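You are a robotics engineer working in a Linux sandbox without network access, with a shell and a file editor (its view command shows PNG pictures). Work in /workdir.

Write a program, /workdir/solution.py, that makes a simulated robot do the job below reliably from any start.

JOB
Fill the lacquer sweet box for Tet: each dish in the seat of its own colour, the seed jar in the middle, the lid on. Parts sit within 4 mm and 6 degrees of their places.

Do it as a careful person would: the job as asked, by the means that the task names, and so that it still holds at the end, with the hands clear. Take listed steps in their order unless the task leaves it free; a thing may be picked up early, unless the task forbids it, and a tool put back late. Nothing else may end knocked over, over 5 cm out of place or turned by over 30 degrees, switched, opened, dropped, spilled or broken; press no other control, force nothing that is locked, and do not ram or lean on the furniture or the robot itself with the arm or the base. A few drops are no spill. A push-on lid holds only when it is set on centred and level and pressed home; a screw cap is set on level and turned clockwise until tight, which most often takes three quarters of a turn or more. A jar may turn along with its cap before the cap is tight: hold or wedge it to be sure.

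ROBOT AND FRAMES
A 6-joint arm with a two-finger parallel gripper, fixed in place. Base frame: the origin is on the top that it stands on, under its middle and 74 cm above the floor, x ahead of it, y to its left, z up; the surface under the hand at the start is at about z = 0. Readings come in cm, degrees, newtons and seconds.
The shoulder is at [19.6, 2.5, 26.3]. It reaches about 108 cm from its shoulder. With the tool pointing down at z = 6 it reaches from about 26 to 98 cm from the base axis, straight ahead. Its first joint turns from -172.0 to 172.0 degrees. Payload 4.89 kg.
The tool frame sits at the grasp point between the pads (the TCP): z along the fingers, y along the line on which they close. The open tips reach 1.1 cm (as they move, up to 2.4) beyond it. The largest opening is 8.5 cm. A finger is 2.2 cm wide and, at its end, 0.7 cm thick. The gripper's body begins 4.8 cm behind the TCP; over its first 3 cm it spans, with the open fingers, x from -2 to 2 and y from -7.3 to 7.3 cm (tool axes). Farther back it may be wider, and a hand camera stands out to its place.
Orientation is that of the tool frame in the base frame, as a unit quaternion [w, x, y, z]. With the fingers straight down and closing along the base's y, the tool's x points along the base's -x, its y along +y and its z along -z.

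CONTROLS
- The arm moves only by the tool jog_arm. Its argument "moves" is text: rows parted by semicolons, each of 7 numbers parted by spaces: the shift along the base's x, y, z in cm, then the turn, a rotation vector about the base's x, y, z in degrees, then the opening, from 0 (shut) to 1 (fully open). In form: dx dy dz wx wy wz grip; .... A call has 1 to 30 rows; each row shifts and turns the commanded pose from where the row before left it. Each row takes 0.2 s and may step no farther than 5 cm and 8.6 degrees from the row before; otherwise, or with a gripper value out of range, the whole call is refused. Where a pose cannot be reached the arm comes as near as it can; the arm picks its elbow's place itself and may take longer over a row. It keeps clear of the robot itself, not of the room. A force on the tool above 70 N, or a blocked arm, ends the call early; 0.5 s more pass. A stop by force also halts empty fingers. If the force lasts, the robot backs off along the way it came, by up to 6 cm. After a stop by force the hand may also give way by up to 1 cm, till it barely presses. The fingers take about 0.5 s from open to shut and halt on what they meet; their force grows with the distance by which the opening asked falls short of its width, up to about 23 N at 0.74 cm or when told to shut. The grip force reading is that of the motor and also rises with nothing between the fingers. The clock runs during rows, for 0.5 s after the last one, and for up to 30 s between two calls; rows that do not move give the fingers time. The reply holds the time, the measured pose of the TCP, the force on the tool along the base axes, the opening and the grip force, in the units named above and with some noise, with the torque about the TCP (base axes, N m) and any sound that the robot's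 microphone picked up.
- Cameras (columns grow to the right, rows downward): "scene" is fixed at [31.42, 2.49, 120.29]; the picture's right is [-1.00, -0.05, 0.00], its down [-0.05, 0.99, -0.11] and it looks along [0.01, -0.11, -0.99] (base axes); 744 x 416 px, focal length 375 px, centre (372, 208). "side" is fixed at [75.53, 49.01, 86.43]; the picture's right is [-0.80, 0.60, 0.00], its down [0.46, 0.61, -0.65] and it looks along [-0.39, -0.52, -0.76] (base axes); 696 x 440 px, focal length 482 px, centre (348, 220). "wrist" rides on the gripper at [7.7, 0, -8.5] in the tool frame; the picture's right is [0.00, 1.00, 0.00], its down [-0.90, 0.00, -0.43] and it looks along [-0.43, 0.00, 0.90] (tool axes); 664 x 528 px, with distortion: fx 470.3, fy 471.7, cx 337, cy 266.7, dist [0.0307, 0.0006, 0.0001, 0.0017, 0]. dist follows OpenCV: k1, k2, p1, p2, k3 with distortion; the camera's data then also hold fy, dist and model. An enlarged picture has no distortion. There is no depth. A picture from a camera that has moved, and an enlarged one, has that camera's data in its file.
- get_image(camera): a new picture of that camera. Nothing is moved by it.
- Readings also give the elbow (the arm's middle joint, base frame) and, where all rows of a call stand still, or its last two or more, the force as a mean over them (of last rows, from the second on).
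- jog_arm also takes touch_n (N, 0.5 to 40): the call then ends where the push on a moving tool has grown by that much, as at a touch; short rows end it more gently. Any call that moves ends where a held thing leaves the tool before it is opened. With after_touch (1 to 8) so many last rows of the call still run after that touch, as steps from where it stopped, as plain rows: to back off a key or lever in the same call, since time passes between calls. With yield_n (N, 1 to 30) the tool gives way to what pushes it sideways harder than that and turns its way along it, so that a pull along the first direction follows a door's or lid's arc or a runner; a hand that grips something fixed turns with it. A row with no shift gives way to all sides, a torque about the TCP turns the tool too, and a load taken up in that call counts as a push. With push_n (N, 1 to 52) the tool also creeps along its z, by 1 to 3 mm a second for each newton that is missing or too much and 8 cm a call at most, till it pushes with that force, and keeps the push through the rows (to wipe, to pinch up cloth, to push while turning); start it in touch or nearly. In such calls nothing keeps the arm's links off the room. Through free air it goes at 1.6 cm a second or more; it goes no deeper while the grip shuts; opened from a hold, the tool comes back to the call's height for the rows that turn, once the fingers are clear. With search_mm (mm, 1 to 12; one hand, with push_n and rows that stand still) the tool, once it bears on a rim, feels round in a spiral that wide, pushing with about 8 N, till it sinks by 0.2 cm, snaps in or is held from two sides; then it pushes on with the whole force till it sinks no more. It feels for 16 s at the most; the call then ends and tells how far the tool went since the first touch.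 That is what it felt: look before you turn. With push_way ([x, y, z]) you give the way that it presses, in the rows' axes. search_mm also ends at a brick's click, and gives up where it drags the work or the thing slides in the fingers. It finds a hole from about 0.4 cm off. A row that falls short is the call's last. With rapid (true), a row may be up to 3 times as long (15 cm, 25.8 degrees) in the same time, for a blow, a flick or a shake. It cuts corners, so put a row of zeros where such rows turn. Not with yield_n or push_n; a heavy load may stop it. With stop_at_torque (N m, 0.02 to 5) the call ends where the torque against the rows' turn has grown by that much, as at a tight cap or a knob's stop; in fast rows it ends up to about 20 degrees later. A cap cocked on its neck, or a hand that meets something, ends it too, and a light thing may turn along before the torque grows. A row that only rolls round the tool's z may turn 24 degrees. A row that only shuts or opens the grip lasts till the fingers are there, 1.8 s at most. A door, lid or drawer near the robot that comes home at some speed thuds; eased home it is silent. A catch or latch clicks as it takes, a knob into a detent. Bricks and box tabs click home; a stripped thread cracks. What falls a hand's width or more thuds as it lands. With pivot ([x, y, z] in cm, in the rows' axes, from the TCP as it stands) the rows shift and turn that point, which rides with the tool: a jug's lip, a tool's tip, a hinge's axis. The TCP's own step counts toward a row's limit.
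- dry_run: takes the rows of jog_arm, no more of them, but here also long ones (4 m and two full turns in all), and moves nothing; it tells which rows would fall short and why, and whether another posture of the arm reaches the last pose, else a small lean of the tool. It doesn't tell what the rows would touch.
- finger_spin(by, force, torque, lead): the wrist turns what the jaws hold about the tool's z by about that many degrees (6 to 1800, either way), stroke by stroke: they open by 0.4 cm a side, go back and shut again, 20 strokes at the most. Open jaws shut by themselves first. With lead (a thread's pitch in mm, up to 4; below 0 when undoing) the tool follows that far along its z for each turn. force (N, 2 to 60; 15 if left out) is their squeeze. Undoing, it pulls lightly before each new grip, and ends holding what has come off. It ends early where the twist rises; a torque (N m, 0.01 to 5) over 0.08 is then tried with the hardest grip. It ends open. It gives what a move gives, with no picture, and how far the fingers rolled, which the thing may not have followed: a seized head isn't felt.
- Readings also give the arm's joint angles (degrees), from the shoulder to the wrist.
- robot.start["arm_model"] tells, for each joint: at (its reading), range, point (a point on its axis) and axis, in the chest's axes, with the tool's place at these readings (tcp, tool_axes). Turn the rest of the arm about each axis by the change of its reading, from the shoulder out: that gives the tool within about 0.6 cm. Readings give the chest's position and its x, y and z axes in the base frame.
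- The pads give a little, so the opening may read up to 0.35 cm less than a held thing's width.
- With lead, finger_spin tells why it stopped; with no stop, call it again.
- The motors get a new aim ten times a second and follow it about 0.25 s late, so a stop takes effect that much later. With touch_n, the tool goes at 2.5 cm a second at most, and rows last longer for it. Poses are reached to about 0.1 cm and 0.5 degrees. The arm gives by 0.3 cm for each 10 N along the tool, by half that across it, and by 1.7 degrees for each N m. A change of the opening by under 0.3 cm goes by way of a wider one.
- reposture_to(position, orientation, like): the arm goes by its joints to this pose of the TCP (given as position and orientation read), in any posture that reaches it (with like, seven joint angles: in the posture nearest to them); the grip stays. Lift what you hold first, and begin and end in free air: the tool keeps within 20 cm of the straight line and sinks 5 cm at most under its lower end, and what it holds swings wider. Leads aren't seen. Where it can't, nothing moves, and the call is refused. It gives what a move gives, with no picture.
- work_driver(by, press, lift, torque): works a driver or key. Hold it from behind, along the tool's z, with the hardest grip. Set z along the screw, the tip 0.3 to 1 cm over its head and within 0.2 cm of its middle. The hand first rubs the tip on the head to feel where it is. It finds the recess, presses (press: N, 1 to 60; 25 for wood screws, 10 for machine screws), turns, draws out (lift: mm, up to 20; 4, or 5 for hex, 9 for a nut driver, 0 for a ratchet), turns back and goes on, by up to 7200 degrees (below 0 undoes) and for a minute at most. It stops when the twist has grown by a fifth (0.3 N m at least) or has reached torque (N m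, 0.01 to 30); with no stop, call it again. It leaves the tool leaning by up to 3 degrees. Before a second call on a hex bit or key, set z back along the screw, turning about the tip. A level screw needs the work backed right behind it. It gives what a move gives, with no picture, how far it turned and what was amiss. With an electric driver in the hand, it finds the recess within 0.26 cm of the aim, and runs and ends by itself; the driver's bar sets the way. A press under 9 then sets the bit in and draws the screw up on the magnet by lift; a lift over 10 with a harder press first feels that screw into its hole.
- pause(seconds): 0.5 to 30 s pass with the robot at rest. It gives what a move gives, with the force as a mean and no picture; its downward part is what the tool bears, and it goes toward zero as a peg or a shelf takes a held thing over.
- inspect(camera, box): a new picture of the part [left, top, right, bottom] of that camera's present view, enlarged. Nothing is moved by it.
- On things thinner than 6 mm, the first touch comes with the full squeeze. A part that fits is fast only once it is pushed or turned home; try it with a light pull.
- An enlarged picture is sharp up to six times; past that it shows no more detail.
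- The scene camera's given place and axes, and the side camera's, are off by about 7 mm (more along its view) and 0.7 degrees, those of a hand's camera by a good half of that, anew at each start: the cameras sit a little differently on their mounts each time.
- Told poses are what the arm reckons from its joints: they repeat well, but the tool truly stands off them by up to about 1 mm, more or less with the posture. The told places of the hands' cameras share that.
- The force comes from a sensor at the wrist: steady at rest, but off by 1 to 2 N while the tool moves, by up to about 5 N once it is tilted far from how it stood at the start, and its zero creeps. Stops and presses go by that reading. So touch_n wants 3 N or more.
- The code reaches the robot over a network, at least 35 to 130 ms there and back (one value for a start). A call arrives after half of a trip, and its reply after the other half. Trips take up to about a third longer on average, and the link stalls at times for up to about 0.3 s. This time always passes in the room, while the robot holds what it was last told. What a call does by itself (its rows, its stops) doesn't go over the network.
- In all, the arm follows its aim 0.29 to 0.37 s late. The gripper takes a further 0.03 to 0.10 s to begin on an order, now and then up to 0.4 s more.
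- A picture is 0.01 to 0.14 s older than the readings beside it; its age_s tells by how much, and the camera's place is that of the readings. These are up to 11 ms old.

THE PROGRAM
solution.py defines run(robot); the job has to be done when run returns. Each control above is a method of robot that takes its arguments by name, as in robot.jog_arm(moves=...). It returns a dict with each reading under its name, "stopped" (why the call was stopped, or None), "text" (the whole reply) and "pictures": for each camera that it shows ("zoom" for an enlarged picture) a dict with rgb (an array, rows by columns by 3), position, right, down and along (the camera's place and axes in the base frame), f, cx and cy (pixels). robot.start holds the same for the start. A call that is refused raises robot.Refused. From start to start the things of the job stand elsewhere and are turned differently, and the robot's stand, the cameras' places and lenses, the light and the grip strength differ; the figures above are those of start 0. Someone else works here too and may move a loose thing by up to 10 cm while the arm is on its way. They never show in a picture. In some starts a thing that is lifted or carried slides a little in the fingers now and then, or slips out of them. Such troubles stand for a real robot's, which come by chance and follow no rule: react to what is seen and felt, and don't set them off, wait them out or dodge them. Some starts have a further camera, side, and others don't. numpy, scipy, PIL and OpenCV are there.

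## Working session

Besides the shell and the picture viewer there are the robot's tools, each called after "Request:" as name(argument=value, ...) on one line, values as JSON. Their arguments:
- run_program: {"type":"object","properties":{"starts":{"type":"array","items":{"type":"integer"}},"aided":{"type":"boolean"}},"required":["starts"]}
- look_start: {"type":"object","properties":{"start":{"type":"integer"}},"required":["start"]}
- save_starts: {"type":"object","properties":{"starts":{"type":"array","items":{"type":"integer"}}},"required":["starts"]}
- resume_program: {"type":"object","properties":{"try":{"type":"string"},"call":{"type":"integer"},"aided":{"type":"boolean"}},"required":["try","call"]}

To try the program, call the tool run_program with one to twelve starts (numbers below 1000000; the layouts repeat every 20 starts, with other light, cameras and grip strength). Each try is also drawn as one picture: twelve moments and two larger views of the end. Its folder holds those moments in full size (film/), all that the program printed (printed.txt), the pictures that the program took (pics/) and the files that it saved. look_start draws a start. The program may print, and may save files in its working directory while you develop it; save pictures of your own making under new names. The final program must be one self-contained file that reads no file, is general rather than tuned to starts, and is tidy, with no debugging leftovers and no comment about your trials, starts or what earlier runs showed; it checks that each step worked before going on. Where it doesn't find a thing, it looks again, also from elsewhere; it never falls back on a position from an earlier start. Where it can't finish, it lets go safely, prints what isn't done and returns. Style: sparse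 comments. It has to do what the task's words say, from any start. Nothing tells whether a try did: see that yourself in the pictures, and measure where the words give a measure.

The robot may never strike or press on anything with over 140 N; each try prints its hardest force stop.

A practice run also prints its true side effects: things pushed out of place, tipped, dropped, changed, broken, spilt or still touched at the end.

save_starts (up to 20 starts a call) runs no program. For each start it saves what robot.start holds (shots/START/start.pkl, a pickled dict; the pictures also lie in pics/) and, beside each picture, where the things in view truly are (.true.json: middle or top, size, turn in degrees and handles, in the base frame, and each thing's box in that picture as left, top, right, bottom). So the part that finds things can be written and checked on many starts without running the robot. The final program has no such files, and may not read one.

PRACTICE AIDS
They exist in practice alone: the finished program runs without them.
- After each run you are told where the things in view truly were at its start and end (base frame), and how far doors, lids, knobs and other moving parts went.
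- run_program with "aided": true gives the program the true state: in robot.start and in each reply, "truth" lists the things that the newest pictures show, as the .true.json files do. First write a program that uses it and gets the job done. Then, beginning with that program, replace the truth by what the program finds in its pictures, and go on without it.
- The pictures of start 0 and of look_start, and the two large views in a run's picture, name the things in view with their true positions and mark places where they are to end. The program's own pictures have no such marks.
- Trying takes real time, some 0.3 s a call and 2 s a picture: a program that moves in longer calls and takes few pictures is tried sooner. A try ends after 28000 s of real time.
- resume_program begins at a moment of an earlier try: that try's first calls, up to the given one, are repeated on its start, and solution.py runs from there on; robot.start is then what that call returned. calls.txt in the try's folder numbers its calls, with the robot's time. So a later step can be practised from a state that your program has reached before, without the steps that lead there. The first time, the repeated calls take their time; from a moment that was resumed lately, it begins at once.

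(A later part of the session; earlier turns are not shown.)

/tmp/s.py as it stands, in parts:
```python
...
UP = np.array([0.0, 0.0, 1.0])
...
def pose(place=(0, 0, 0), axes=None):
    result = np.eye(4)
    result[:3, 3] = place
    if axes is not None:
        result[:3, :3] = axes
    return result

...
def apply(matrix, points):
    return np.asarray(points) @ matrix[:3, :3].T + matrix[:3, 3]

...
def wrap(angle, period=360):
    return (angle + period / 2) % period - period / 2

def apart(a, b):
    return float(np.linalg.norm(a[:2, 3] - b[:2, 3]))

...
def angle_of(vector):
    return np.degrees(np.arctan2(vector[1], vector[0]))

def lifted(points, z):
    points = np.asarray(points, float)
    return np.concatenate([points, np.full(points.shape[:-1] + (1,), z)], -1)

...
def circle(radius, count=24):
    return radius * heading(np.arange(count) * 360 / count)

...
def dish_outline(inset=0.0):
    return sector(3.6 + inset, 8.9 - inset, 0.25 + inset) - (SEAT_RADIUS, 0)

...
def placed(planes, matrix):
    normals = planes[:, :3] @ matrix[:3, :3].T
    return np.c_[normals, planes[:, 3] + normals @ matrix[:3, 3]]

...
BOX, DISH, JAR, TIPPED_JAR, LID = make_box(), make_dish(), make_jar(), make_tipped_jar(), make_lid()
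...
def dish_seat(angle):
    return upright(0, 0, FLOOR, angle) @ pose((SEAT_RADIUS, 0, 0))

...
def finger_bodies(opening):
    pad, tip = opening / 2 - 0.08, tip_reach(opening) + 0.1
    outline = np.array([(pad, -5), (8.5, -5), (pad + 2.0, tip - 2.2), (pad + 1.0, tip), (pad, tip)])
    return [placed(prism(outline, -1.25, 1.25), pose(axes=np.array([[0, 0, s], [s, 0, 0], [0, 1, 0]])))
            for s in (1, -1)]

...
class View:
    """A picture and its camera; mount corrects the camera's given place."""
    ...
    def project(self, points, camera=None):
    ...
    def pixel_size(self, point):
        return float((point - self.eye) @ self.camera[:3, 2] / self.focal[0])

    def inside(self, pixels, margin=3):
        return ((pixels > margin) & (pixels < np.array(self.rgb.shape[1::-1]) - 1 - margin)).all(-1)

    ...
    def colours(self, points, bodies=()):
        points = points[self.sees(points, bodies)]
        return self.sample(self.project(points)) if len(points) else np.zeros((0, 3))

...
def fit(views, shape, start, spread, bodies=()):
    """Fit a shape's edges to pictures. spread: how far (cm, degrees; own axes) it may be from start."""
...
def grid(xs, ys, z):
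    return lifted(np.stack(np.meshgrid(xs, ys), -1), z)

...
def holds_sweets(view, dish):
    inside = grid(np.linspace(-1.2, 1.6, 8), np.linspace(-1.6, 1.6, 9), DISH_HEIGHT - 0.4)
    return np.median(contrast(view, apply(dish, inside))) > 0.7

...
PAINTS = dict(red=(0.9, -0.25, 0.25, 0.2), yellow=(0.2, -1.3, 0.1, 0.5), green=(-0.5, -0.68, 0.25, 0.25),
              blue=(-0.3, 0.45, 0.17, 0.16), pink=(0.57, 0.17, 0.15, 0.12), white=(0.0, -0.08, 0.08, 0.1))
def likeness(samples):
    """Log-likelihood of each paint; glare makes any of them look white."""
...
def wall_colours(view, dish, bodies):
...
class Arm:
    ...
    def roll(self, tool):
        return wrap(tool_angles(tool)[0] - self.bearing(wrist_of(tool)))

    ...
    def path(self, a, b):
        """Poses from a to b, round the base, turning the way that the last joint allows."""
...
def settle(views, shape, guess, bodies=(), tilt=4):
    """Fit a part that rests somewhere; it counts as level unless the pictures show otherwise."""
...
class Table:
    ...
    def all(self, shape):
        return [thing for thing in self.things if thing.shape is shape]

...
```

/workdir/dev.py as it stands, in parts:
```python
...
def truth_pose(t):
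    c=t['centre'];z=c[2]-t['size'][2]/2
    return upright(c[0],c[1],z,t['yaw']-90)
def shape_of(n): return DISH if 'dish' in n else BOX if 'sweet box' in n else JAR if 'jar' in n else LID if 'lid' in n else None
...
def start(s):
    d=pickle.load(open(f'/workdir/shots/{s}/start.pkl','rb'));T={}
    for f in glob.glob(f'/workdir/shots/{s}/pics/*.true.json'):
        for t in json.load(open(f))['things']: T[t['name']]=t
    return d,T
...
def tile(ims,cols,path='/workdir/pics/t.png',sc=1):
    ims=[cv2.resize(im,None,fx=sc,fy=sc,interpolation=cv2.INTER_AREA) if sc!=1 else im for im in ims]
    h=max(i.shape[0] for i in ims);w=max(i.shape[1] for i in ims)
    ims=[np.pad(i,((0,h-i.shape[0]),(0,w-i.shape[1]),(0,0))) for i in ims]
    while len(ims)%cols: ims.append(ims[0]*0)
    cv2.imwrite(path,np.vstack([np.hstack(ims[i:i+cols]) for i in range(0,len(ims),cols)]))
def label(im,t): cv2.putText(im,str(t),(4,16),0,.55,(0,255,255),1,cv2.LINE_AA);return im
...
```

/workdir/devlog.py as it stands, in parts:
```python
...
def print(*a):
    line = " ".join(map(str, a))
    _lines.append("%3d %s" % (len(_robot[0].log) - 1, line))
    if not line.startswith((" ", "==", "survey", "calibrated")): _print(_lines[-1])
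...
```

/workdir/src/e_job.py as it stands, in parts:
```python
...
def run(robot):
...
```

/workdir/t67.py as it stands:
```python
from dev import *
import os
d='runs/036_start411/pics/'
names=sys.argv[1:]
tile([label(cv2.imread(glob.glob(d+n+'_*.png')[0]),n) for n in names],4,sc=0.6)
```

View /workdir/pics/t.png

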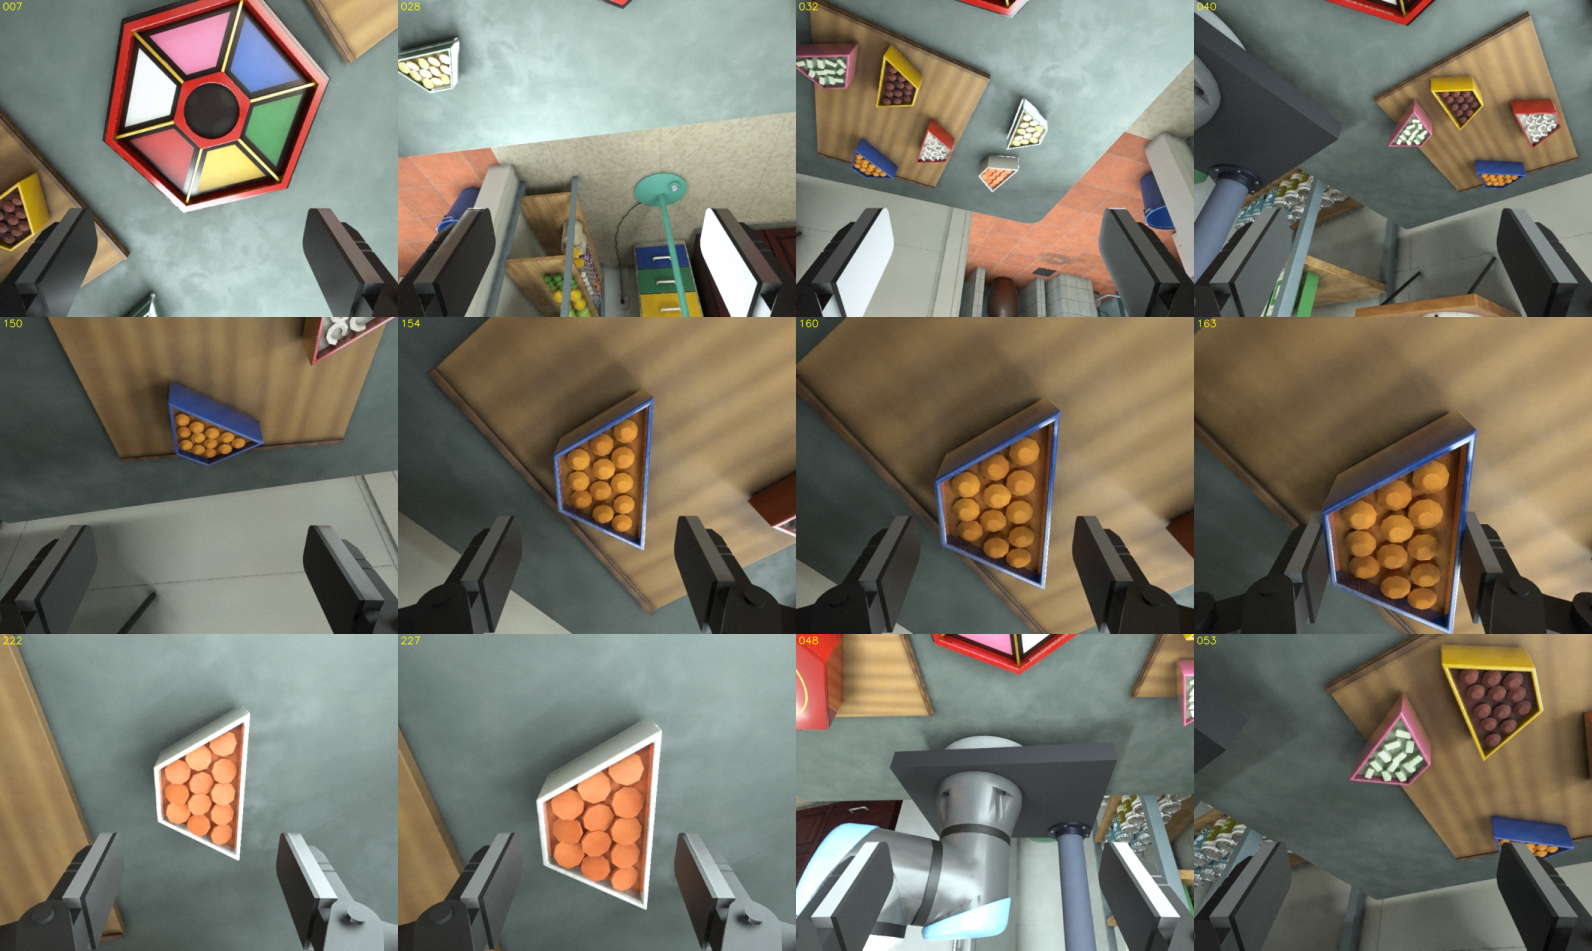

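```bash
cd /workdir; python3 t67.py 029 033 034 035 036 037 103 104 109 115 118 122 125 136 217 237
```

```text
(no output)
```

View /workdir/pics/t.png

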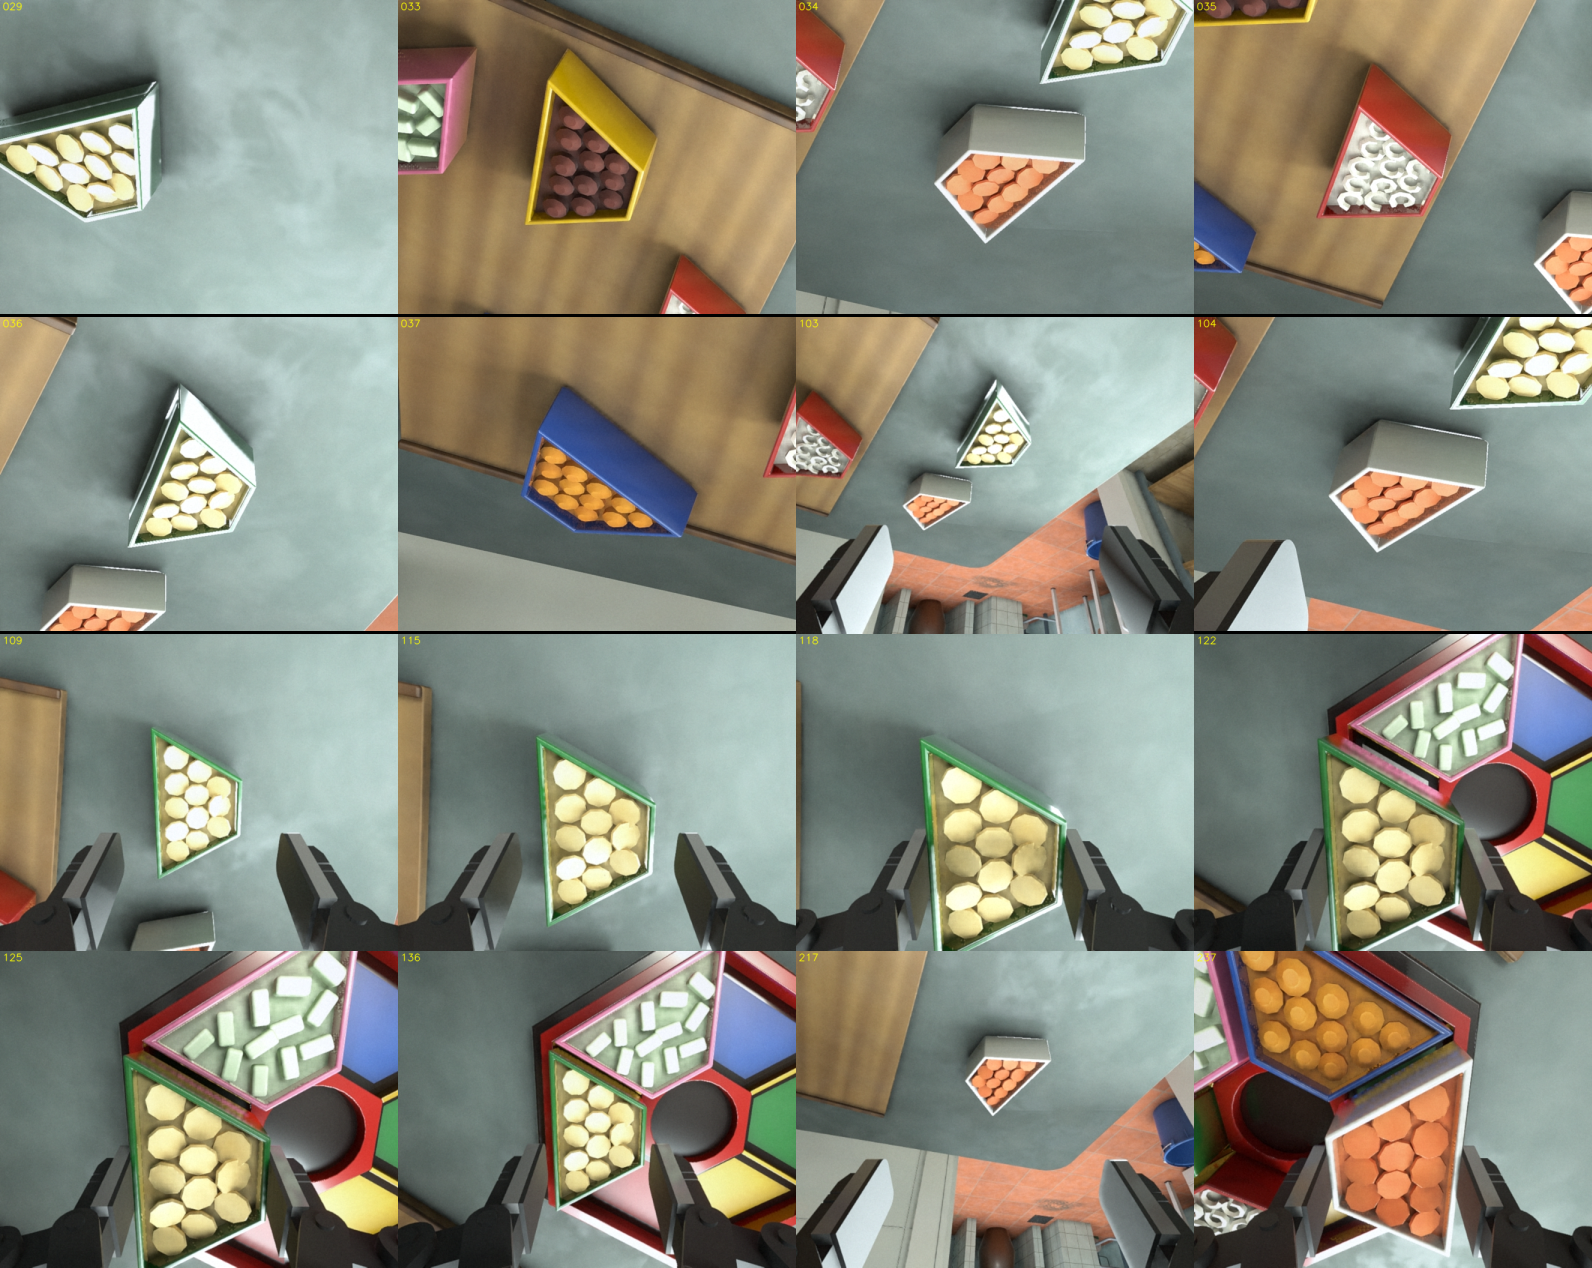

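```bash
cd /workdir; nproc; ls -d runs/*/pics | wc -l; cat > t68.py <<'E'
from dev import *
import os,re
from multiprocessing import Pool
cv2.setNumThreads(1)
def rim_pts(inset,z):
    c=dish_outline(inset)
    return lifted(np.vstack([a+(b-a)*np.linspace(.08,.92,int(3*np.linalg.norm(b-a)))[:,None] for a,b in zip(c,np.roll(c,-1,0))]),z)
def one(run):
    s=int(run.split('start')[1])%20
    T=start(s)[1]; out=[]
    P={n:truth_pose(t) for n,t in T.items() if shape_of(n)}
    for f in sorted(glob.glob(run+'/pics/*.json')):
        if 'true' in f or not ('wrist' in f or 'zoom' in f): continue
        pic=json.load(open(f))
        if pic['position'][2]>60: continue
        pic['rgb']=cv2.imread(f[:-5]+'.png')[:,:,::-1]
        v=View(pic,opening=8.5); v.fingers+=[placed(b,v.hand) for b in finger_bodies(6.0)]
        for n,m in P.items():
            if 'dish' not in n: continue
            c=apply(m,3.6*UP)
            if not v.inside(v.project(c),40) or v.pixel_size(c)>0.078 or v.pixel_size(c)<0: continue
            r=fit([v],DISH,m,(.5,.5,.4,1.5,1.5,2))
            if r.support<.52 or r.seen<.55 or apart(r.pose,m)>1.5 or not holds_sweets(v,r.pose): continue
            r=settle([v],DISH,r.pose)
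            B=[placed(p,mm) for nn,mm in P.items() if nn!=n and 'box' not in nn for p in shape_of(nn).body]
            out.append(dict(run=run,pic=os.path.basename(f)[:-5],name=n.split()[0],dist=np.linalg.norm(v.eye-c),az=angle_of(c-v.eye),pose=r.pose,px=v.pixel_size(c),
                wall=wall_colours(v,r.pose,B),rim=v.colours(apply(r.pose,rim_pts(.125,3.52)))))
    return out
if __name__=='__main__':
    runs=[r[:-5] for r in sorted(glob.glob('runs/*/pics')) if int(r[5:8])>=12]
    with Pool(os.cpu_count()) as p: R=sum(p.map(one,runs,1),[])
    pickle.dump(R,open('colours.pkl','wb')); print(len(runs),len(R))
E
OMP_NUM_THREADS=1 OPENBLAS_NUM_THREADS=1 timeout 570 python3 t68.py
```

```text
2
140
119 5305
```

```bash
cd /workdir; cat > t69.py <<'E'
from dev import *
R=pickle.load(open('colours.pkl','rb'))
from PIL import Image
names=list(PAINTS)
cols=dict(red=(0,0,255),yellow=(0,200,220),green=(0,170,0),blue=(255,60,0),pink=(220,90,255),white=(90,90,90))
ims=[]
for key in ('wall','rim'):
  for n in names:
    im=np.full((400,400,3),255,np.uint8)
    S=np.vstack([r[key] for r in R if r['name']==n]); L=np.log(S+3); x=L[:,0]-L[:,1]; y=L[:,2]-L[:,1]
    H=np.histogram2d(-y,x,200,[[-1.2,2.8],[-1.8,2.2]])[0]
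    im=cv2.resize((255-np.clip(np.log1p(H)/np.log1p(H.max())*255,0,255)).astype(np.uint8),(400,400),interpolation=cv2.INTER_NEAREST); im=cv2.cvtColor(im,cv2.COLOR_GRAY2BGR)
    for k,(a,b,sa,sb) in PAINTS.items(): cv2.ellipse(im,(int((a+1.8)*100),int((1.2-b)*100)),(int(sa*100),int(sb*100)),0,0,360,cols[k],1)
    cv2.putText(im,key+' '+n,(4,16),0,.55,(0,0,0),1); ims.append(im)
tile(ims,4)
E
python3 t69.py
```

```text
(no output)
```

View /workdir/pics/t.png

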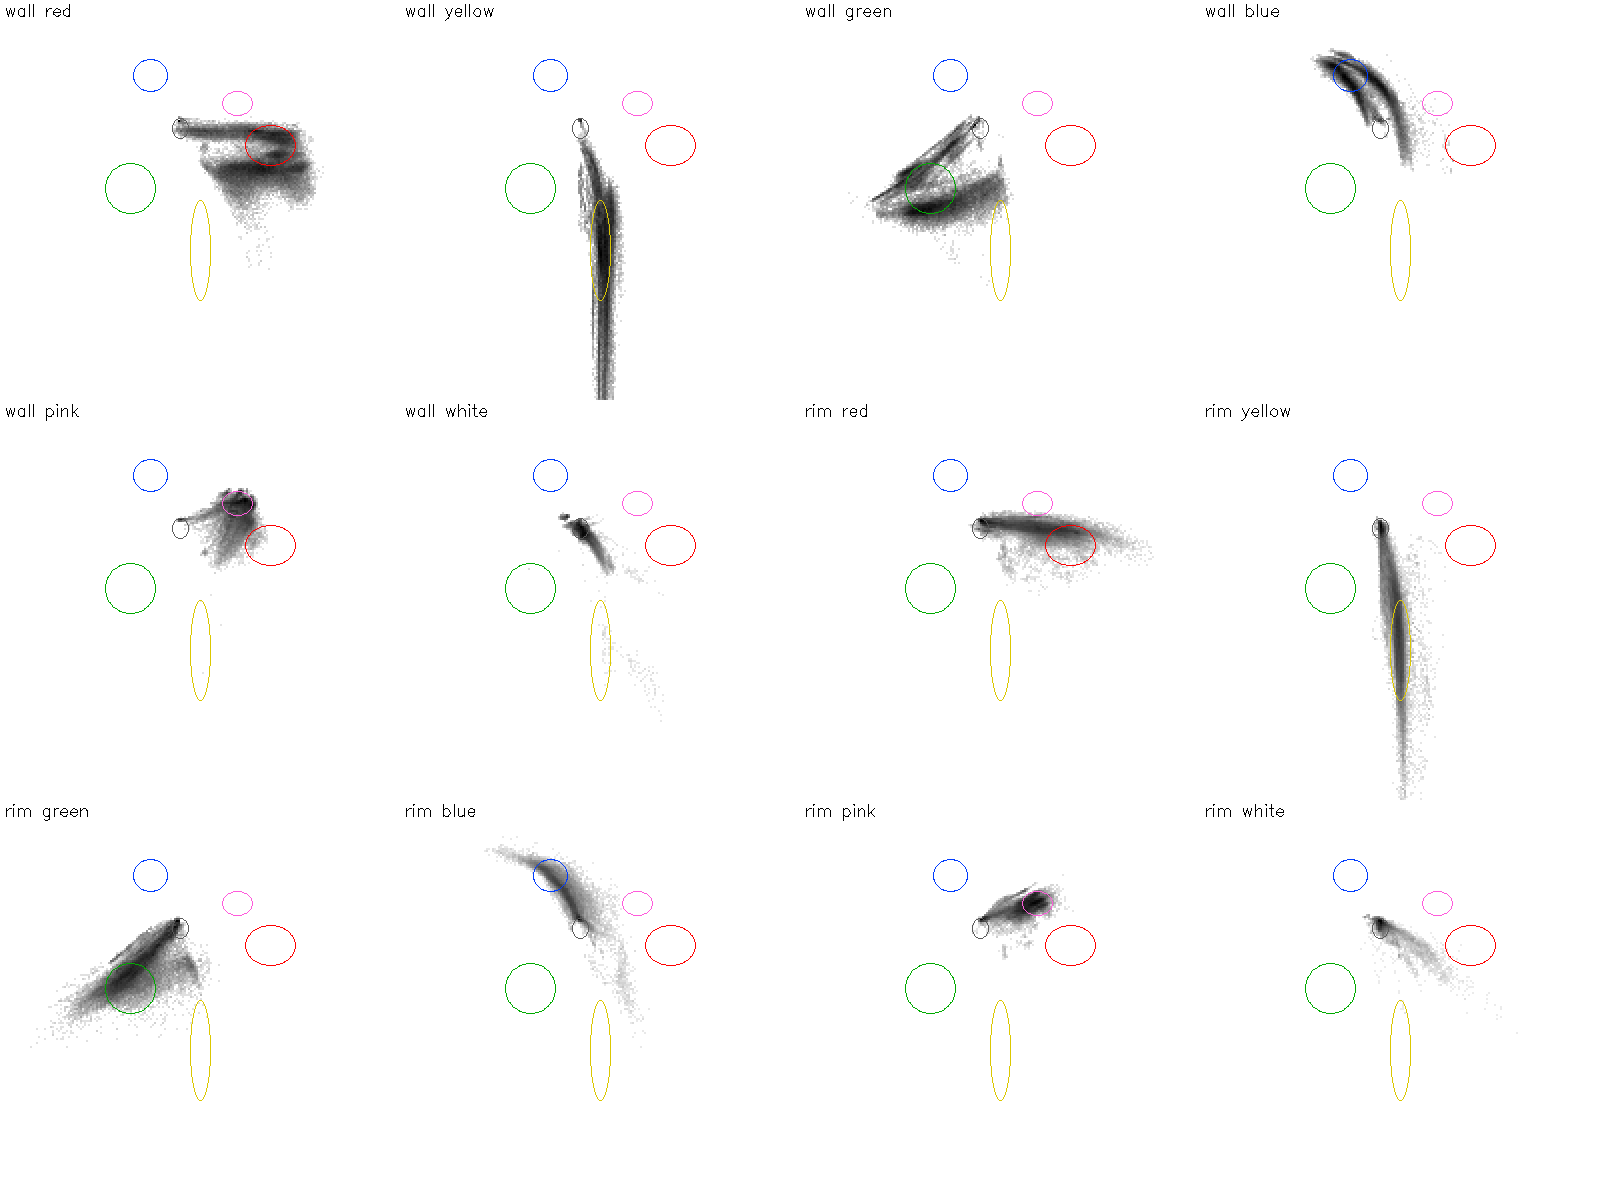

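```bash
cd /workdir; ls -la colours.pkl pics/t.png
```

```text
-rw-r--r-- 1 agent agent 9878896 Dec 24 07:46 colours.pkl
-rw-r--r-- 1 agent agent  191413 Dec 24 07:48 pics/t.png
```

```bash
cd /workdir; cat > t70.py <<'E'
from dev import *
R=pickle.load(open('colours.pkl','rb'))
names=list(PAINTS)
def polar(S):
    L=np.log(S+3); c=L[:,::2]-L[:,1:2]
    return np.linalg.norm(c,axis=1),np.degrees(np.arctan2(c[:,1],c[:,0]))
for key in ('rim','wall'):
  for n in names:
    m,h=polar(np.vstack([r[key] for r in R if r['name']==n])); k=m>0.25
    h=wrap(h-dict(green=-140,blue=110).get(n,0))+dict(green=-140,blue=110).get(n,0)
    print(key,n,'%.3f'%k.mean(),np.percentile(h[k],[1,5,25,50,75,95,99]).round(),np.percentile(m,[5,25,50,75,95,99]))
H=dict(red=(-22,2),yellow=(-92,-72),green=(-160,-112),blue=(95,145),pink=(8,38))
def votes(S,least=.25):
    if len(S)<10: return np.zeros(5)
    m,h=polar(S)
    return np.array([((m>least)&(h>a)&(h<b)).sum() for a,b in H.values()])/max(len(S),30)
for key,f in dict(rim=lambda r:votes(r['rim']),wall=lambda r:votes(r['wall']),both=lambda r:votes(np.vstack([r['rim'],r['wall']]))).items():
    print(key)
    for i,n in enumerate(names):
        V=np.array([f(r) for r in R if r['name']==n])
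        print('  %-6s'%n,len(V),'own',np.percentile(V[:,i],[0,.5,2,5,10,25,50]) if i<5 else '', 'others max',V.max(0),'99%',np.percentile(V,99,axis=0))
E
python3 t70.py
```

```text
rim red 0.760 [-38. -19. -11.  -8.  -5.  -1.   4.] [0.04 0.26 0.57 0.78 1.02 1.23]
rim yellow 0.830 [-89. -86. -83. -81. -79. -75. -71.] [0.07 0.52 0.94 1.28 1.76 2.25]
rim green 0.868 [-152. -143. -137. -133. -127. -100.  -76.] [0.11 0.42 0.64 0.82 1.06 1.27]
rim blue 0.571 [-54.  95. 116. 121. 125. 129. 135.] [0.01 0.13 0.3  0.47 0.67 0.81]
rim pink 0.881 [-2.  6. 13. 17. 21. 26. 34.] [0.06 0.4  0.51 0.58 0.66 0.71]
rim white 0.039 [-75. -61. -46. -37. -32. -27. -23.] [0.   0.02 0.04 0.07 0.18 0.57]
wall red 0.964 [-57. -51. -35. -26. -14.  -7.  -5.] [0.32 0.77 0.94 1.08 1.28 1.39]
wall yellow 0.992 [-87. -86. -82. -80. -77. -71. -67.] [0.56 1.02 1.32 1.75 2.65 3.37]
wall green 0.971 [-149. -144. -137. -122. -109.  -84.  -73.] [0.33 0.74 0.91 1.04 1.19 1.3 ]
wall blue 0.836 [-50.  54. 100. 125. 130. 135. 139.] [0.17 0.3  0.43 0.58 0.74 0.8 ]
wall pink 0.971 [-38. -21.  -0.  11.  17.  23.  29.] [0.38 0.54 0.62 0.68 0.74 0.77]
wall white 0.099 [-77. -67. -63. -60. -57. -51. -44.] [0.05 0.09 0.13 0.17 0.33 0.51]
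rim
  red    1030 own [0.   0.   0.   0.03 0.24 0.47 0.85] others max [1.   0.   0.   0.   0.23] 99% [1.   0.   0.   0.   0.02]
  yellow 878 own [0.   0.   0.   0.   0.11 0.79 1.  ] others max [0. 1. 0. 0. 0.] 99% [0. 1. 0. 0. 0.]
  green  798 own [0.   0.   0.   0.07 0.39 0.67 0.94] others max [0.   0.44 1.   0.   0.  ] 99% [0.   0.37 1.   0.   0.  ]
  blue   762 own [0.   0.   0.   0.   0.   0.18 0.62] others max [0.22 0.07 0.   1.   0.28] 99% [0.03 0.01 0.   1.   0.03]
  pink   869 own [0.   0.   0.   0.   0.27 0.75 0.99] others max [0.63 0.   0.   0.   1.  ] 99% [0.31 0.   0.   0.   1.  ]
  white  968 own  others max [0.04 0.2  0.03 0.   0.  ] 99% [0.01 0.   0.   0.   0.  ]
wall
  red    1030 own [0.   0.   0.   0.   0.   0.   0.24] others max [1. 0. 0. 0. 0.] 99% [1. 0. 0. 0. 0.]
  yellow 878 own [0.   0.   0.   0.   0.24 0.83 1.  ] others max [0. 1. 0. 0. 0.] 99% [0. 1. 0. 0. 0.]
  green  798 own [0.   0.   0.   0.   0.   0.11 0.72] others max [0. 1. 1. 0. 0.] 99% [0.   0.96 1.   0.   0.  ]
  blue   762 own [0.   0.   0.   0.   0.   0.11 0.69] others max [0.29 0.   0.   1.   0.17] 99% [0.17 0.   0.   1.   0.07]
  pink   869 own [0.   0.   0.   0.   0.   0.   0.44] others max [1.   0.04 0.   0.   1.  ] 99% [1. 0. 0. 0. 1.]
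  white  968 own  others max [0.   0.56 0.04 0.   0.  ] 99% [0. 0. 0. 0. 0.]
both
  red    1030 own [0.   0.   0.13 0.26 0.33 0.47 0.6 ] others max [1.   0.   0.   0.   0.13] 99% [1.   0.   0.   0.   0.01]
  yellow 878 own [0.06 0.14 0.37 0.47 0.52 0.77 0.99] others max [0. 1. 0. 0. 0.] 99% [0. 1. 0. 0. 0.]
  green  798 own [0.   0.   0.25 0.35 0.42 0.6  0.81] others max [0.   0.45 1.   0.   0.  ] 99% [0.  0.4 1.  0.  0. ]
  blue   762 own [0.03 0.07 0.16 0.25 0.32 0.45 0.6 ] others max [0.12 0.03 0.   1.   0.14] 99% [0.08 0.   0.   1.   0.04]
  pink   869 own [0.   0.02 0.1  0.21 0.37 0.57 0.75] others max [0.72 0.02 0.   0.   1.  ] 99% [0.58 0.   0.   0.   1.  ]
  white  968 own  others max [0.03 0.24 0.03 0.   0.  ] 99% [0.01 0.   0.   0.   0.  ]
```

```bash
cd /workdir; cat > t71.py <<'E'
from dev import *
R=pickle.load(open('colours.pkl','rb'))
names=list(PAINTS)
H=np.array([(-10,12),(-81,10),(-135,22),(120,25),(20,14)])
def votes(S,least=.22):
    L=np.log(S+3); c=L[:,::2]-L[:,1:2]
    m,h=np.linalg.norm(c,axis=1),np.degrees(np.arctan2(c[:,1],c[:,0]))
    return ((m>least)[:,None]&(abs(wrap(h[:,None]-H[:,0]))<H[:,1])).sum(0)/max(len(S),30)
for r in R: r['v']=votes(r['rim']); r['w']=votes(r['wall']); r['b']=votes(np.vstack([r['rim'],r['wall']]))
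for key in 'vb':
 for lo,hi in ((0,15),(15,21),(21,30),(30,99)):
    print(key,lo,hi)
    for i,n in enumerate(names[:5]):
        V=np.array([r[key] for r in R if r['name']==n and lo<=r['dist']<hi])
        mg=V[:,i]-np.delete(V,i,1).max(1)
        print('  %-6s'%n,len(V),np.percentile(mg,[0,1,5,10,25,50]))
bad=[r for r in R if r['name']!='white' and np.delete(r['v'],names.index(r['name'])).max()>max(.15,r['v'][names.index(r['name'])]) or r['name']=='white' and r['v'].max()>.08]
for r in bad: print(r['run'],r['pic'],r['name'],'%.0f'%r['dist'],r['v'],r['w'])
ims=[]
for r in bad[::max(1,len(bad)//12)][:12]:
    f=r['run']+'/pics/'+r['pic']; pic=json.load(open(f+'.json')); im=cv2.imread(f+'.png'); pic['rgb']=im[:,:,::-1]; v=View(pic); im=im.copy()
    c=v.project(apply(r['pose'],3.6*UP)); h=7/r['px']
    for p in v.project(apply(r['pose'],lifted(dish_outline(.125),3.52))): cv2.circle(im,tuple(p.round().astype(int).tolist()),2,(255,255,0),-1)
    ims.append(label(cv2.resize(cv2.getRectSubPix(im,(int(2*h),int(2*h)),tuple(map(float,c))),(380,380)),r['run'][5:]+' '+r['pic'][:3]+r['name']))
tile(ims,4)
E
python3 t71.py | head -120
```

```text
v 0 15
  red    212 [-0.3  -0.24  0.22  0.42  0.62  0.89]
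  yellow 210 [0.18 0.3  0.51 0.6  0.81 0.96]
  green  208 [0.04 0.13 0.25 0.54 0.76 0.97]
  blue   205 [0.04 0.06 0.13 0.2  0.45 0.73]
  pink   210 [0.03 0.2  0.46 0.59 0.81 0.99]
v 15 21
  red    123 [-0.34 -0.23  0.    0.2   0.58  0.66]
  yellow 115 [0.   0.16 0.45 0.63 0.8  0.99]
  green  119 [0.06 0.07 0.24 0.46 0.76 1.  ]
  blue   110 [0.   0.   0.05 0.08 0.35 0.65]
  pink   108 [0.   0.   0.22 0.36 0.81 1.  ]
v 21 30
  red    216 [0.   0.   0.02 0.15 0.38 0.86]
  yellow 194 [0.   0.   0.   0.03 0.91 1.  ]
  green  123 [-0.35 -0.35  0.    0.02  0.25  0.54]
  blue   124 [-0.08 -0.01  0.    0.    0.    0.13]
  pink   148 [-0.25 -0.16 -0.02  0.    0.34  0.85]
v 30 99
  red    479 [0.   0.   0.   0.28 0.48 1.  ]
  yellow 359 [0.   0.   0.   0.   0.94 1.  ]
  green  348 [-0.37 -0.17  0.    0.28  0.75  0.98]
  blue   323 [-0.27  0.    0.    0.04  0.35  0.76]
  pink   403 [-0.61 -0.03  0.    0.08  0.91  1.  ]
b 0 15
  red    212 [-0.18 -0.14  0.27  0.34  0.46  0.6 ]
  yellow 210 [0.21 0.35 0.57 0.66 0.8  0.97]
  green  208 [-0.09 -0.08  0.04  0.16  0.47  0.79]
  blue   205 [0.1  0.18 0.34 0.38 0.47 0.61]
  pink   210 [0.03 0.07 0.25 0.28 0.54 0.79]
b 15 21
  red    123 [-0.2  -0.14  0.1   0.28  0.39  0.57]
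  yellow 115 [0.2  0.43 0.5  0.64 0.76 0.92]
  green  119 [-0.01  0.01  0.07  0.29  0.41  0.76]
  blue   110 [0.13 0.16 0.22 0.27 0.36 0.55]
  pink   108 [-0.08 -0.04  0.2   0.29  0.43  0.68]
b 21 30
  red    216 [0.   0.05 0.2  0.28 0.43 0.56]
  yellow 194 [0.27 0.39 0.51 0.52 0.8  1.  ]
  green  123 [0.   0.16 0.26 0.35 0.43 0.64]
  blue   124 [0.04 0.07 0.13 0.24 0.37 0.47]
  pink   148 [-0.58 -0.5  -0.34 -0.14  0.23  0.61]
b 30 99
  red    479 [0.12 0.18 0.33 0.36 0.52 0.64]
  yellow 359 [0.09 0.16 0.49 0.52 0.91 1.  ]
  green  348 [-0.24 -0.15  0.15  0.38  0.63  0.82]
  blue   323 [0.22 0.26 0.36 0.43 0.55 0.67]
  pink   403 [-0.5  -0.27 -0.03  0.11  0.46  0.79]
runs/013_start14 197_wrist red 17 [0.  0.  0.  0.  0.3] [0. 0. 0. 0. 0.]
runs/013_start14 199_wrist red 14 [0.04 0.   0.   0.   0.34] [0. 0. 0. 0. 0.]
runs/013_start14 203_wrist red 12 [0.07 0.   0.   0.   0.3 ] [0. 0. 0. 0. 0.]
runs/014_start14 192_wrist red 17 [0.   0.   0.   0.   0.34] [0. 0. 0. 0. 0.]
runs/014_start14 194_wrist red 14 [0.07 0.   0.   0.   0.31] [0. 0. 0. 0. 0.]
runs/014_start14 198_wrist red 12 [0.07 0.   0.   0.   0.32] [0. 0. 0. 0. 0.]
runs/014_start8 000_wrist green 39 [0.   0.31 0.12 0.   0.  ] [0. 0. 0. 0. 0.]
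runs/015_start12 080_wrist green 31 [0.   0.37 0.   0.   0.  ] [0. 0. 1. 0. 0.]
runs/015_start12 107_wrist green 28 [0.   0.37 0.01 0.   0.  ] [0. 0. 1. 0. 0.]
runs/017_start2 064_wrist pink 27 [0.28 0.   0.   0.   0.18] [0.81 0.   0.   0.   0.  ]
runs/017_start2 084_wrist pink 27 [0.37 0.   0.   0.   0.27] [0.75 0.   0.   0.   0.  ]
runs/019_start8 000_wrist green 39 [0.   0.31 0.12 0.   0.  ] [0. 0. 0. 0. 0.]
runs/021_start0 406_wrist white 25 [0.   0.22 0.   0.   0.  ] [0.   0.17 0.   0.   0.  ]
runs/023_start15 164_wrist white 35 [0.   0.17 0.03 0.   0.  ] [0.   0.   0.04 0.   0.  ]
runs/024_start114 065_wrist pink 31 [0.63 0.   0.   0.   0.18] [0.56 0.   0.   0.   0.21]
runs/024_start114 199_wrist pink 30 [0.34 0.   0.   0.   0.31] [0.06 0.   0.   0.   0.67]
runs/028_start103 054_wrist green 27 [0.   0.46 0.39 0.   0.  ] [0.   0.   0.86 0.   0.  ]
runs/028_start107 217_wrist pink 27 [0.32 0.   0.   0.   0.15] [1. 0. 0. 0. 0.]
runs/029_start111 030_zoom green 47 [0.   0.27 0.08 0.   0.  ] [0.   0.28 0.18 0.   0.  ]
runs/031_start2 102_wrist pink 27 [0.45 0.   0.   0.   0.2 ] [0.85 0.   0.   0.   0.  ]
runs/031_start2 237_wrist blue 27 [0.18 0.   0.   0.1  0.  ] [0.   0.   0.   0.56 0.  ]
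runs/032_start11 226_wrist green 36 [0.   0.21 0.05 0.   0.  ] [0.   0.   0.51 0.   0.  ]
runs/032_start2 112_wrist blue 34 [0.27 0.   0.   0.   0.  ] [0.   0.   0.   0.94 0.  ]
runs/032_start2 112_wrist pink 27 [0.23 0.   0.   0.   0.2 ] [0.81 0.   0.   0.   0.  ]
runs/032_start2 140_wrist blue 34 [0.26 0.   0.   0.   0.  ] [0.   0.   0.   0.94 0.  ]
runs/032_start2 140_wrist pink 27 [0.23 0.   0.   0.   0.18] [0.83 0.   0.   0.   0.  ]
runs/034_start12 130_wrist green 28 [0.   0.35 0.   0.   0.  ] [0. 0. 1. 0. 0.]
runs/035_start402 000_wrist green 35 [0.   0.41 0.31 0.   0.  ] [0. 0. 0. 0. 0.]
runs/035_start402 000_wrist pink 38 [0.28 0.   0.   0.   0.  ] [0. 0. 0. 0. 0.]
runs/035_start405 049_wrist blue 37 [0.04 0.   0.   0.28 0.3 ] [0.   0.   0.   0.96 0.  ]
runs/035_start408 000_wrist pink 40 [0.27 0.   0.   0.   0.24] [0. 0. 0. 0. 0.]
runs/036_start412 102_wrist green 28 [0.   0.34 0.   0.   0.  ] [0. 0. 1. 0. 0.]
runs/036_start413 000_wrist pink 35 [0.61 0.   0.   0.   0.  ] [0.14 0.   0.   0.   0.  ]
runs/036_start413 155_wrist pink 27 [0.45 0.   0.   0.   0.3 ] [0.97 0.   0.   0.   0.  ]
runs/036_start414 063_wrist pink 31 [0.37 0.   0.   0.   0.34] [0.55 0.   0.   0.   0.22]
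runs/036_start418 238_wrist green 28 [0.   0.41 0.34 0.   0.  ] [0. 0. 1. 0. 0.]
```

View /workdir/pics/t.png

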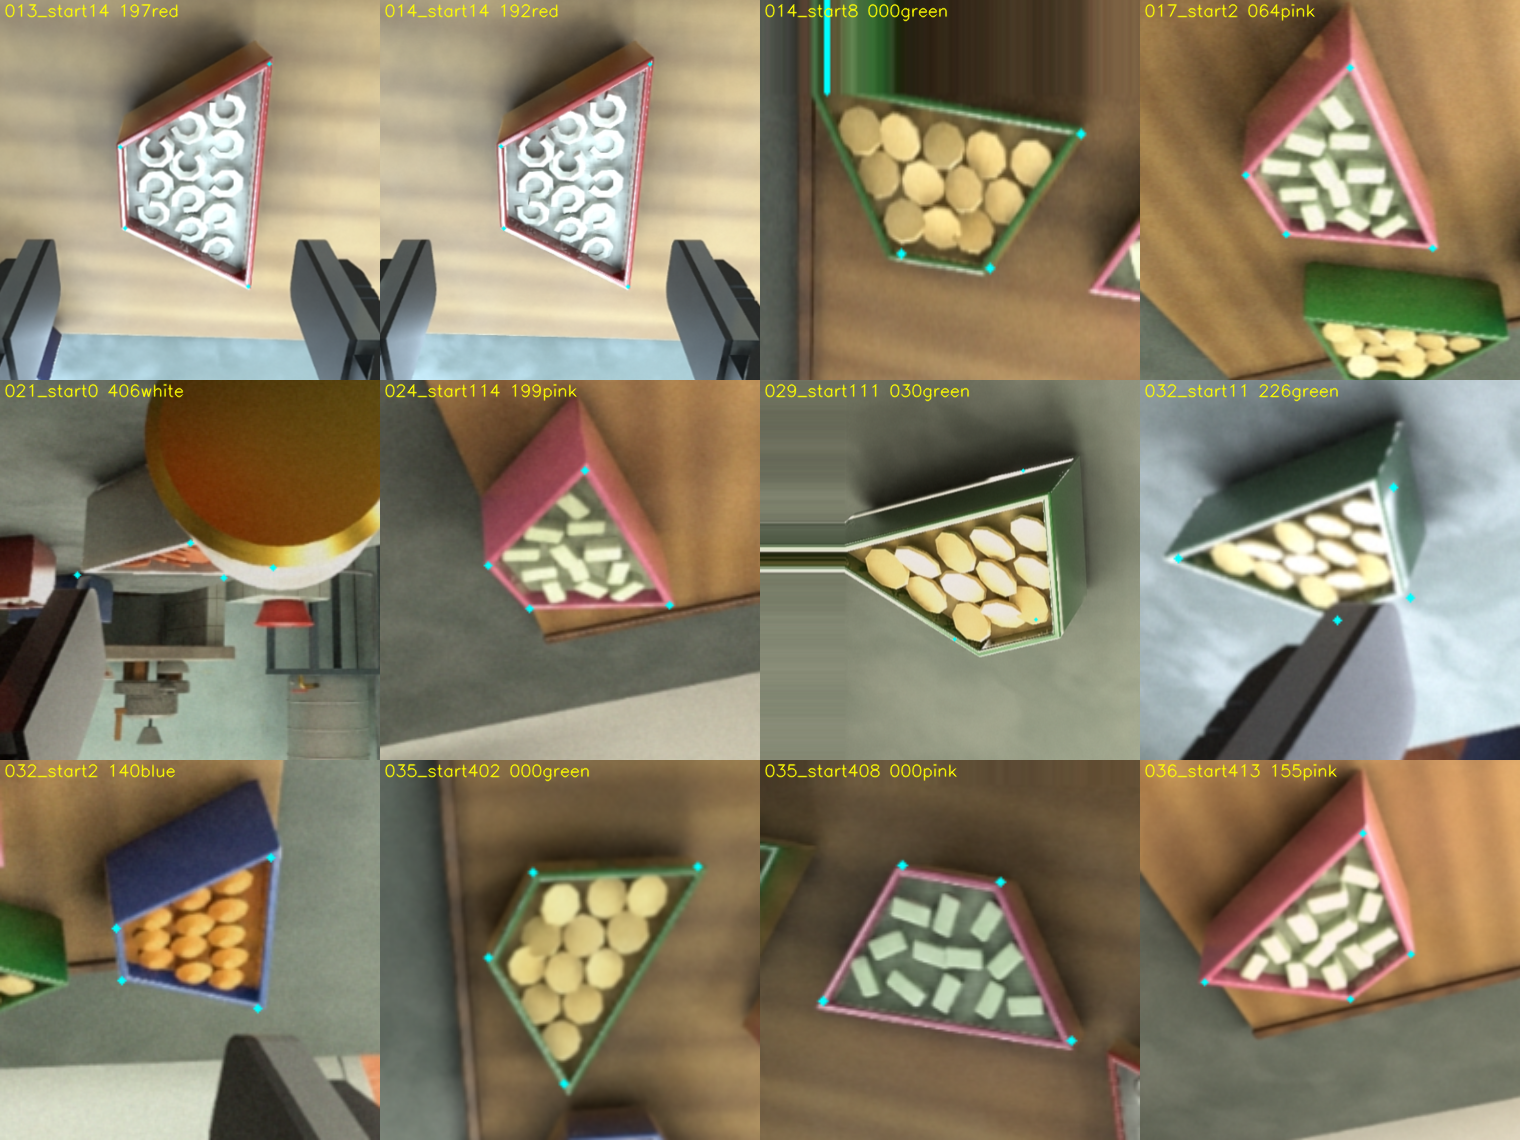

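```bash
cd /workdir; cat > t72.py <<'E'
from dev import *
import os
from multiprocessing import Pool
cv2.setNumThreads(1)
def one(run):
    s=int(run.split('start')[1])%20
    T=start(s)[1]; box=truth_pose(T['lacquer sweet box']); out=[]
    floor = grid(np.linspace(-1.2, 1.3, 5), np.linspace(-1.2, 1.2, 4), 0).reshape(-1, 3)
    for f in sorted(glob.glob(run+'/pics/*wrist.json'))[1:9]:
        pic=json.load(open(f)); pic['rgb']=cv2.imread(f[:-5]+'.png')[:,:,::-1]
        v=View(pic,opening=8.5)
        if not v.inside(v.project(box[:3,3]),100): continue
        r=fit([v],BOX,box,(.5,.5,.5,1,1,1.5))
        if r.support<.3: continue
        walls=[placed(p,r.pose) for p in BOX.hollows]
        out.append([v.colours(apply(r.pose@dish_seat(a),floor),walls) for a in range(0,360,60)])
    return run,out[:5]
if __name__=='__main__':
    runs=[r[:-5] for r in sorted(glob.glob('runs/*/pics')) if int(r[5:8])>=12]
    with Pool(2) as p: R=p.map(one,runs,1)
    pickle.dump(R,open('seats.pkl','wb')); print(len(R),np.bincount([len(o) for _,o in R]))
E
OMP_NUM_THREADS=1 OPENBLAS_NUM_THREADS=1 timeout 500 python3 t72.py
cat > t73.py <<'E'
from dev import *
import collections
R=pickle.load(open('colours.pkl','rb')); names=list(PAINTS)
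H=np.array([(-12,14),(-81,10),(-133,20),(120,22),(19,13)])
def votes(S,lo=.15,span=.2):
    L=np.log(S+3); c=L[:,::2]-L[:,1:2]
    m,h=np.linalg.norm(c,axis=1),angle_of(c.T)
    return np.r_[np.clip((m-lo)/span,0,1)@np.exp(-(wrap(h[:,None]-H[:,0])/H[:,1])**2/2)/max(len(S),30),0]
PERM=np.array(list(itertools.permutations(range(6))))
def margin(M):
    t=M[np.arange(6),PERM].sum(1); return t[0]-t[1:].max()
F=dict(old=lambda r:likeness(r['wall']),rim=lambda r:votes(r['rim']),both=lambda r:votes(np.vstack([r['rim'],r['wall']])),
  mean=lambda r:(votes(r['rim'])+votes(r['wall']))/2, mix=lambda r:(2*votes(r['rim'])+votes(r['wall']))/3)
G=collections.defaultdict(lambda:collections.defaultdict(list))
for r in R:
    if '000_' not in r['pic']: G[r['run']][r['name']].append({k:f(r) for k,f in F.items()})
rng=np.random.default_rng(0)
for nv in (1,2,3):
  for k in F:
    M=np.array([margin(np.array([sum(g[n][j][k] for j in rng.choice(len(g[n]),nv,replace=len(g[n])<nv)) for n in names])) for g in G.values() if all(g[n] for n in names) for _ in range(150)])
    print(nv,k,len(M),'wrong %.4f'%(M<=0).mean(),np.percentile(M,[0,.1,1,5,10,25,50]),'<.3: %.3f'%(M<.3).mean())
S=pickle.load(open('seats.pkl','rb'))
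for k,f in dict(old=likeness,new=votes).items():
    M=np.array([margin(np.array([f(np.vstack([v[a] for v in o])) for a in range(6)])) for _,o in S if len(o)>3]); print('seats',k,len(M),np.percentile(M,[0,1,5,25,50]))
    M=np.array([margin(np.array([f(v[a]) for a in range(6)])) for _,o in S for v in o]); print('  single',np.percentile(M,[0,1,5,25,50]))
print(np.mean([[votes(np.vstack([v[a] for v in o])) for a in range(6)] for _,o in S if len(o)>3],0))
print(np.min([[votes(np.vstack([v[a] for v in o])) for a in range(6)] for _,o in S if len(o)>3],0).diagonal())
E
python3 t73.py
```

```text
119 [  0   0   0   0   0 119]
1 old 17850 wrong 0.1705 [-3.12 -1.65 -1.47 -0.21  0.    0.82  1.99] <.3: 0.194
1 rim 17850 wrong 0.1157 [-0.3  -0.15 -0.02  0.    0.    0.02  0.2 ] <.3: 0.609
1 both 17850 wrong 0.0076 [-0.23 -0.07  0.02  0.14  0.21  0.32  0.43] <.3: 0.202
1 mean 17850 wrong 0.0086 [-0.24 -0.11  0.01  0.11  0.18  0.3   0.38] <.3: 0.248
1 mix 17850 wrong 0.0082 [-0.22 -0.07  0.    0.12  0.17  0.27  0.36] <.3: 0.342
2 old 17850 wrong 0.0282 [-3.23 -2.56 -0.71  0.97  1.95  3.56  5.19] <.3: 0.032
2 rim 17850 wrong 0.0359 [-0.25 -0.08 -0.    0.    0.03  0.21  0.61] <.3: 0.312
2 both 17850 wrong 0.0001 [-0.    0.13  0.32  0.51  0.62  0.76  0.93] <.3: 0.008
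2 mean 17850 wrong 0.0006 [-0.09  0.01  0.25  0.44  0.53  0.68  0.86] <.3: 0.016
2 mix 17850 wrong 0.0001 [-0.02  0.09  0.23  0.42  0.46  0.62  0.82] <.3: 0.025
3 old 17850 wrong 0.0044 [-3.23 -0.88  0.81  2.69  3.97  5.94  8.22] <.3: 0.006
3 rim 17850 wrong 0.0098 [-0.25 -0.04  0.    0.03  0.15  0.48  0.93] <.3: 0.178
3 both 17850 wrong 0.0000 [0.15 0.35 0.6  0.86 0.97 1.21 1.45] <.3: 0.000
3 mean 17850 wrong 0.0000 [0.09 0.23 0.47 0.69 0.86 1.1  1.35] <.3: 0.002
3 mix 17850 wrong 0.0000 [0.1  0.25 0.41 0.63 0.71 0.99 1.28] <.3: 0.003
seats old 119 [1.15 1.19 2.43 3.85 4.48]
  single [-0.27  0.12  0.76  1.41  1.99]
seats new 119 [0.1  0.11 0.46 0.79 0.86]
  single [-0.24  0.    0.29  0.5   0.58]
[[0.87 0.   0.   0.   0.19 0.  ]
 [0.   0.95 0.04 0.   0.   0.  ]
 [0.   0.   0.95 0.   0.   0.  ]
 [0.   0.   0.   0.94 0.   0.  ]
 [0.07 0.   0.   0.   0.9  0.  ]
 [0.   0.   0.   0.   0.   0.  ]]
[0.46 0.72 0.67 0.83 0.24 0.  ]
```

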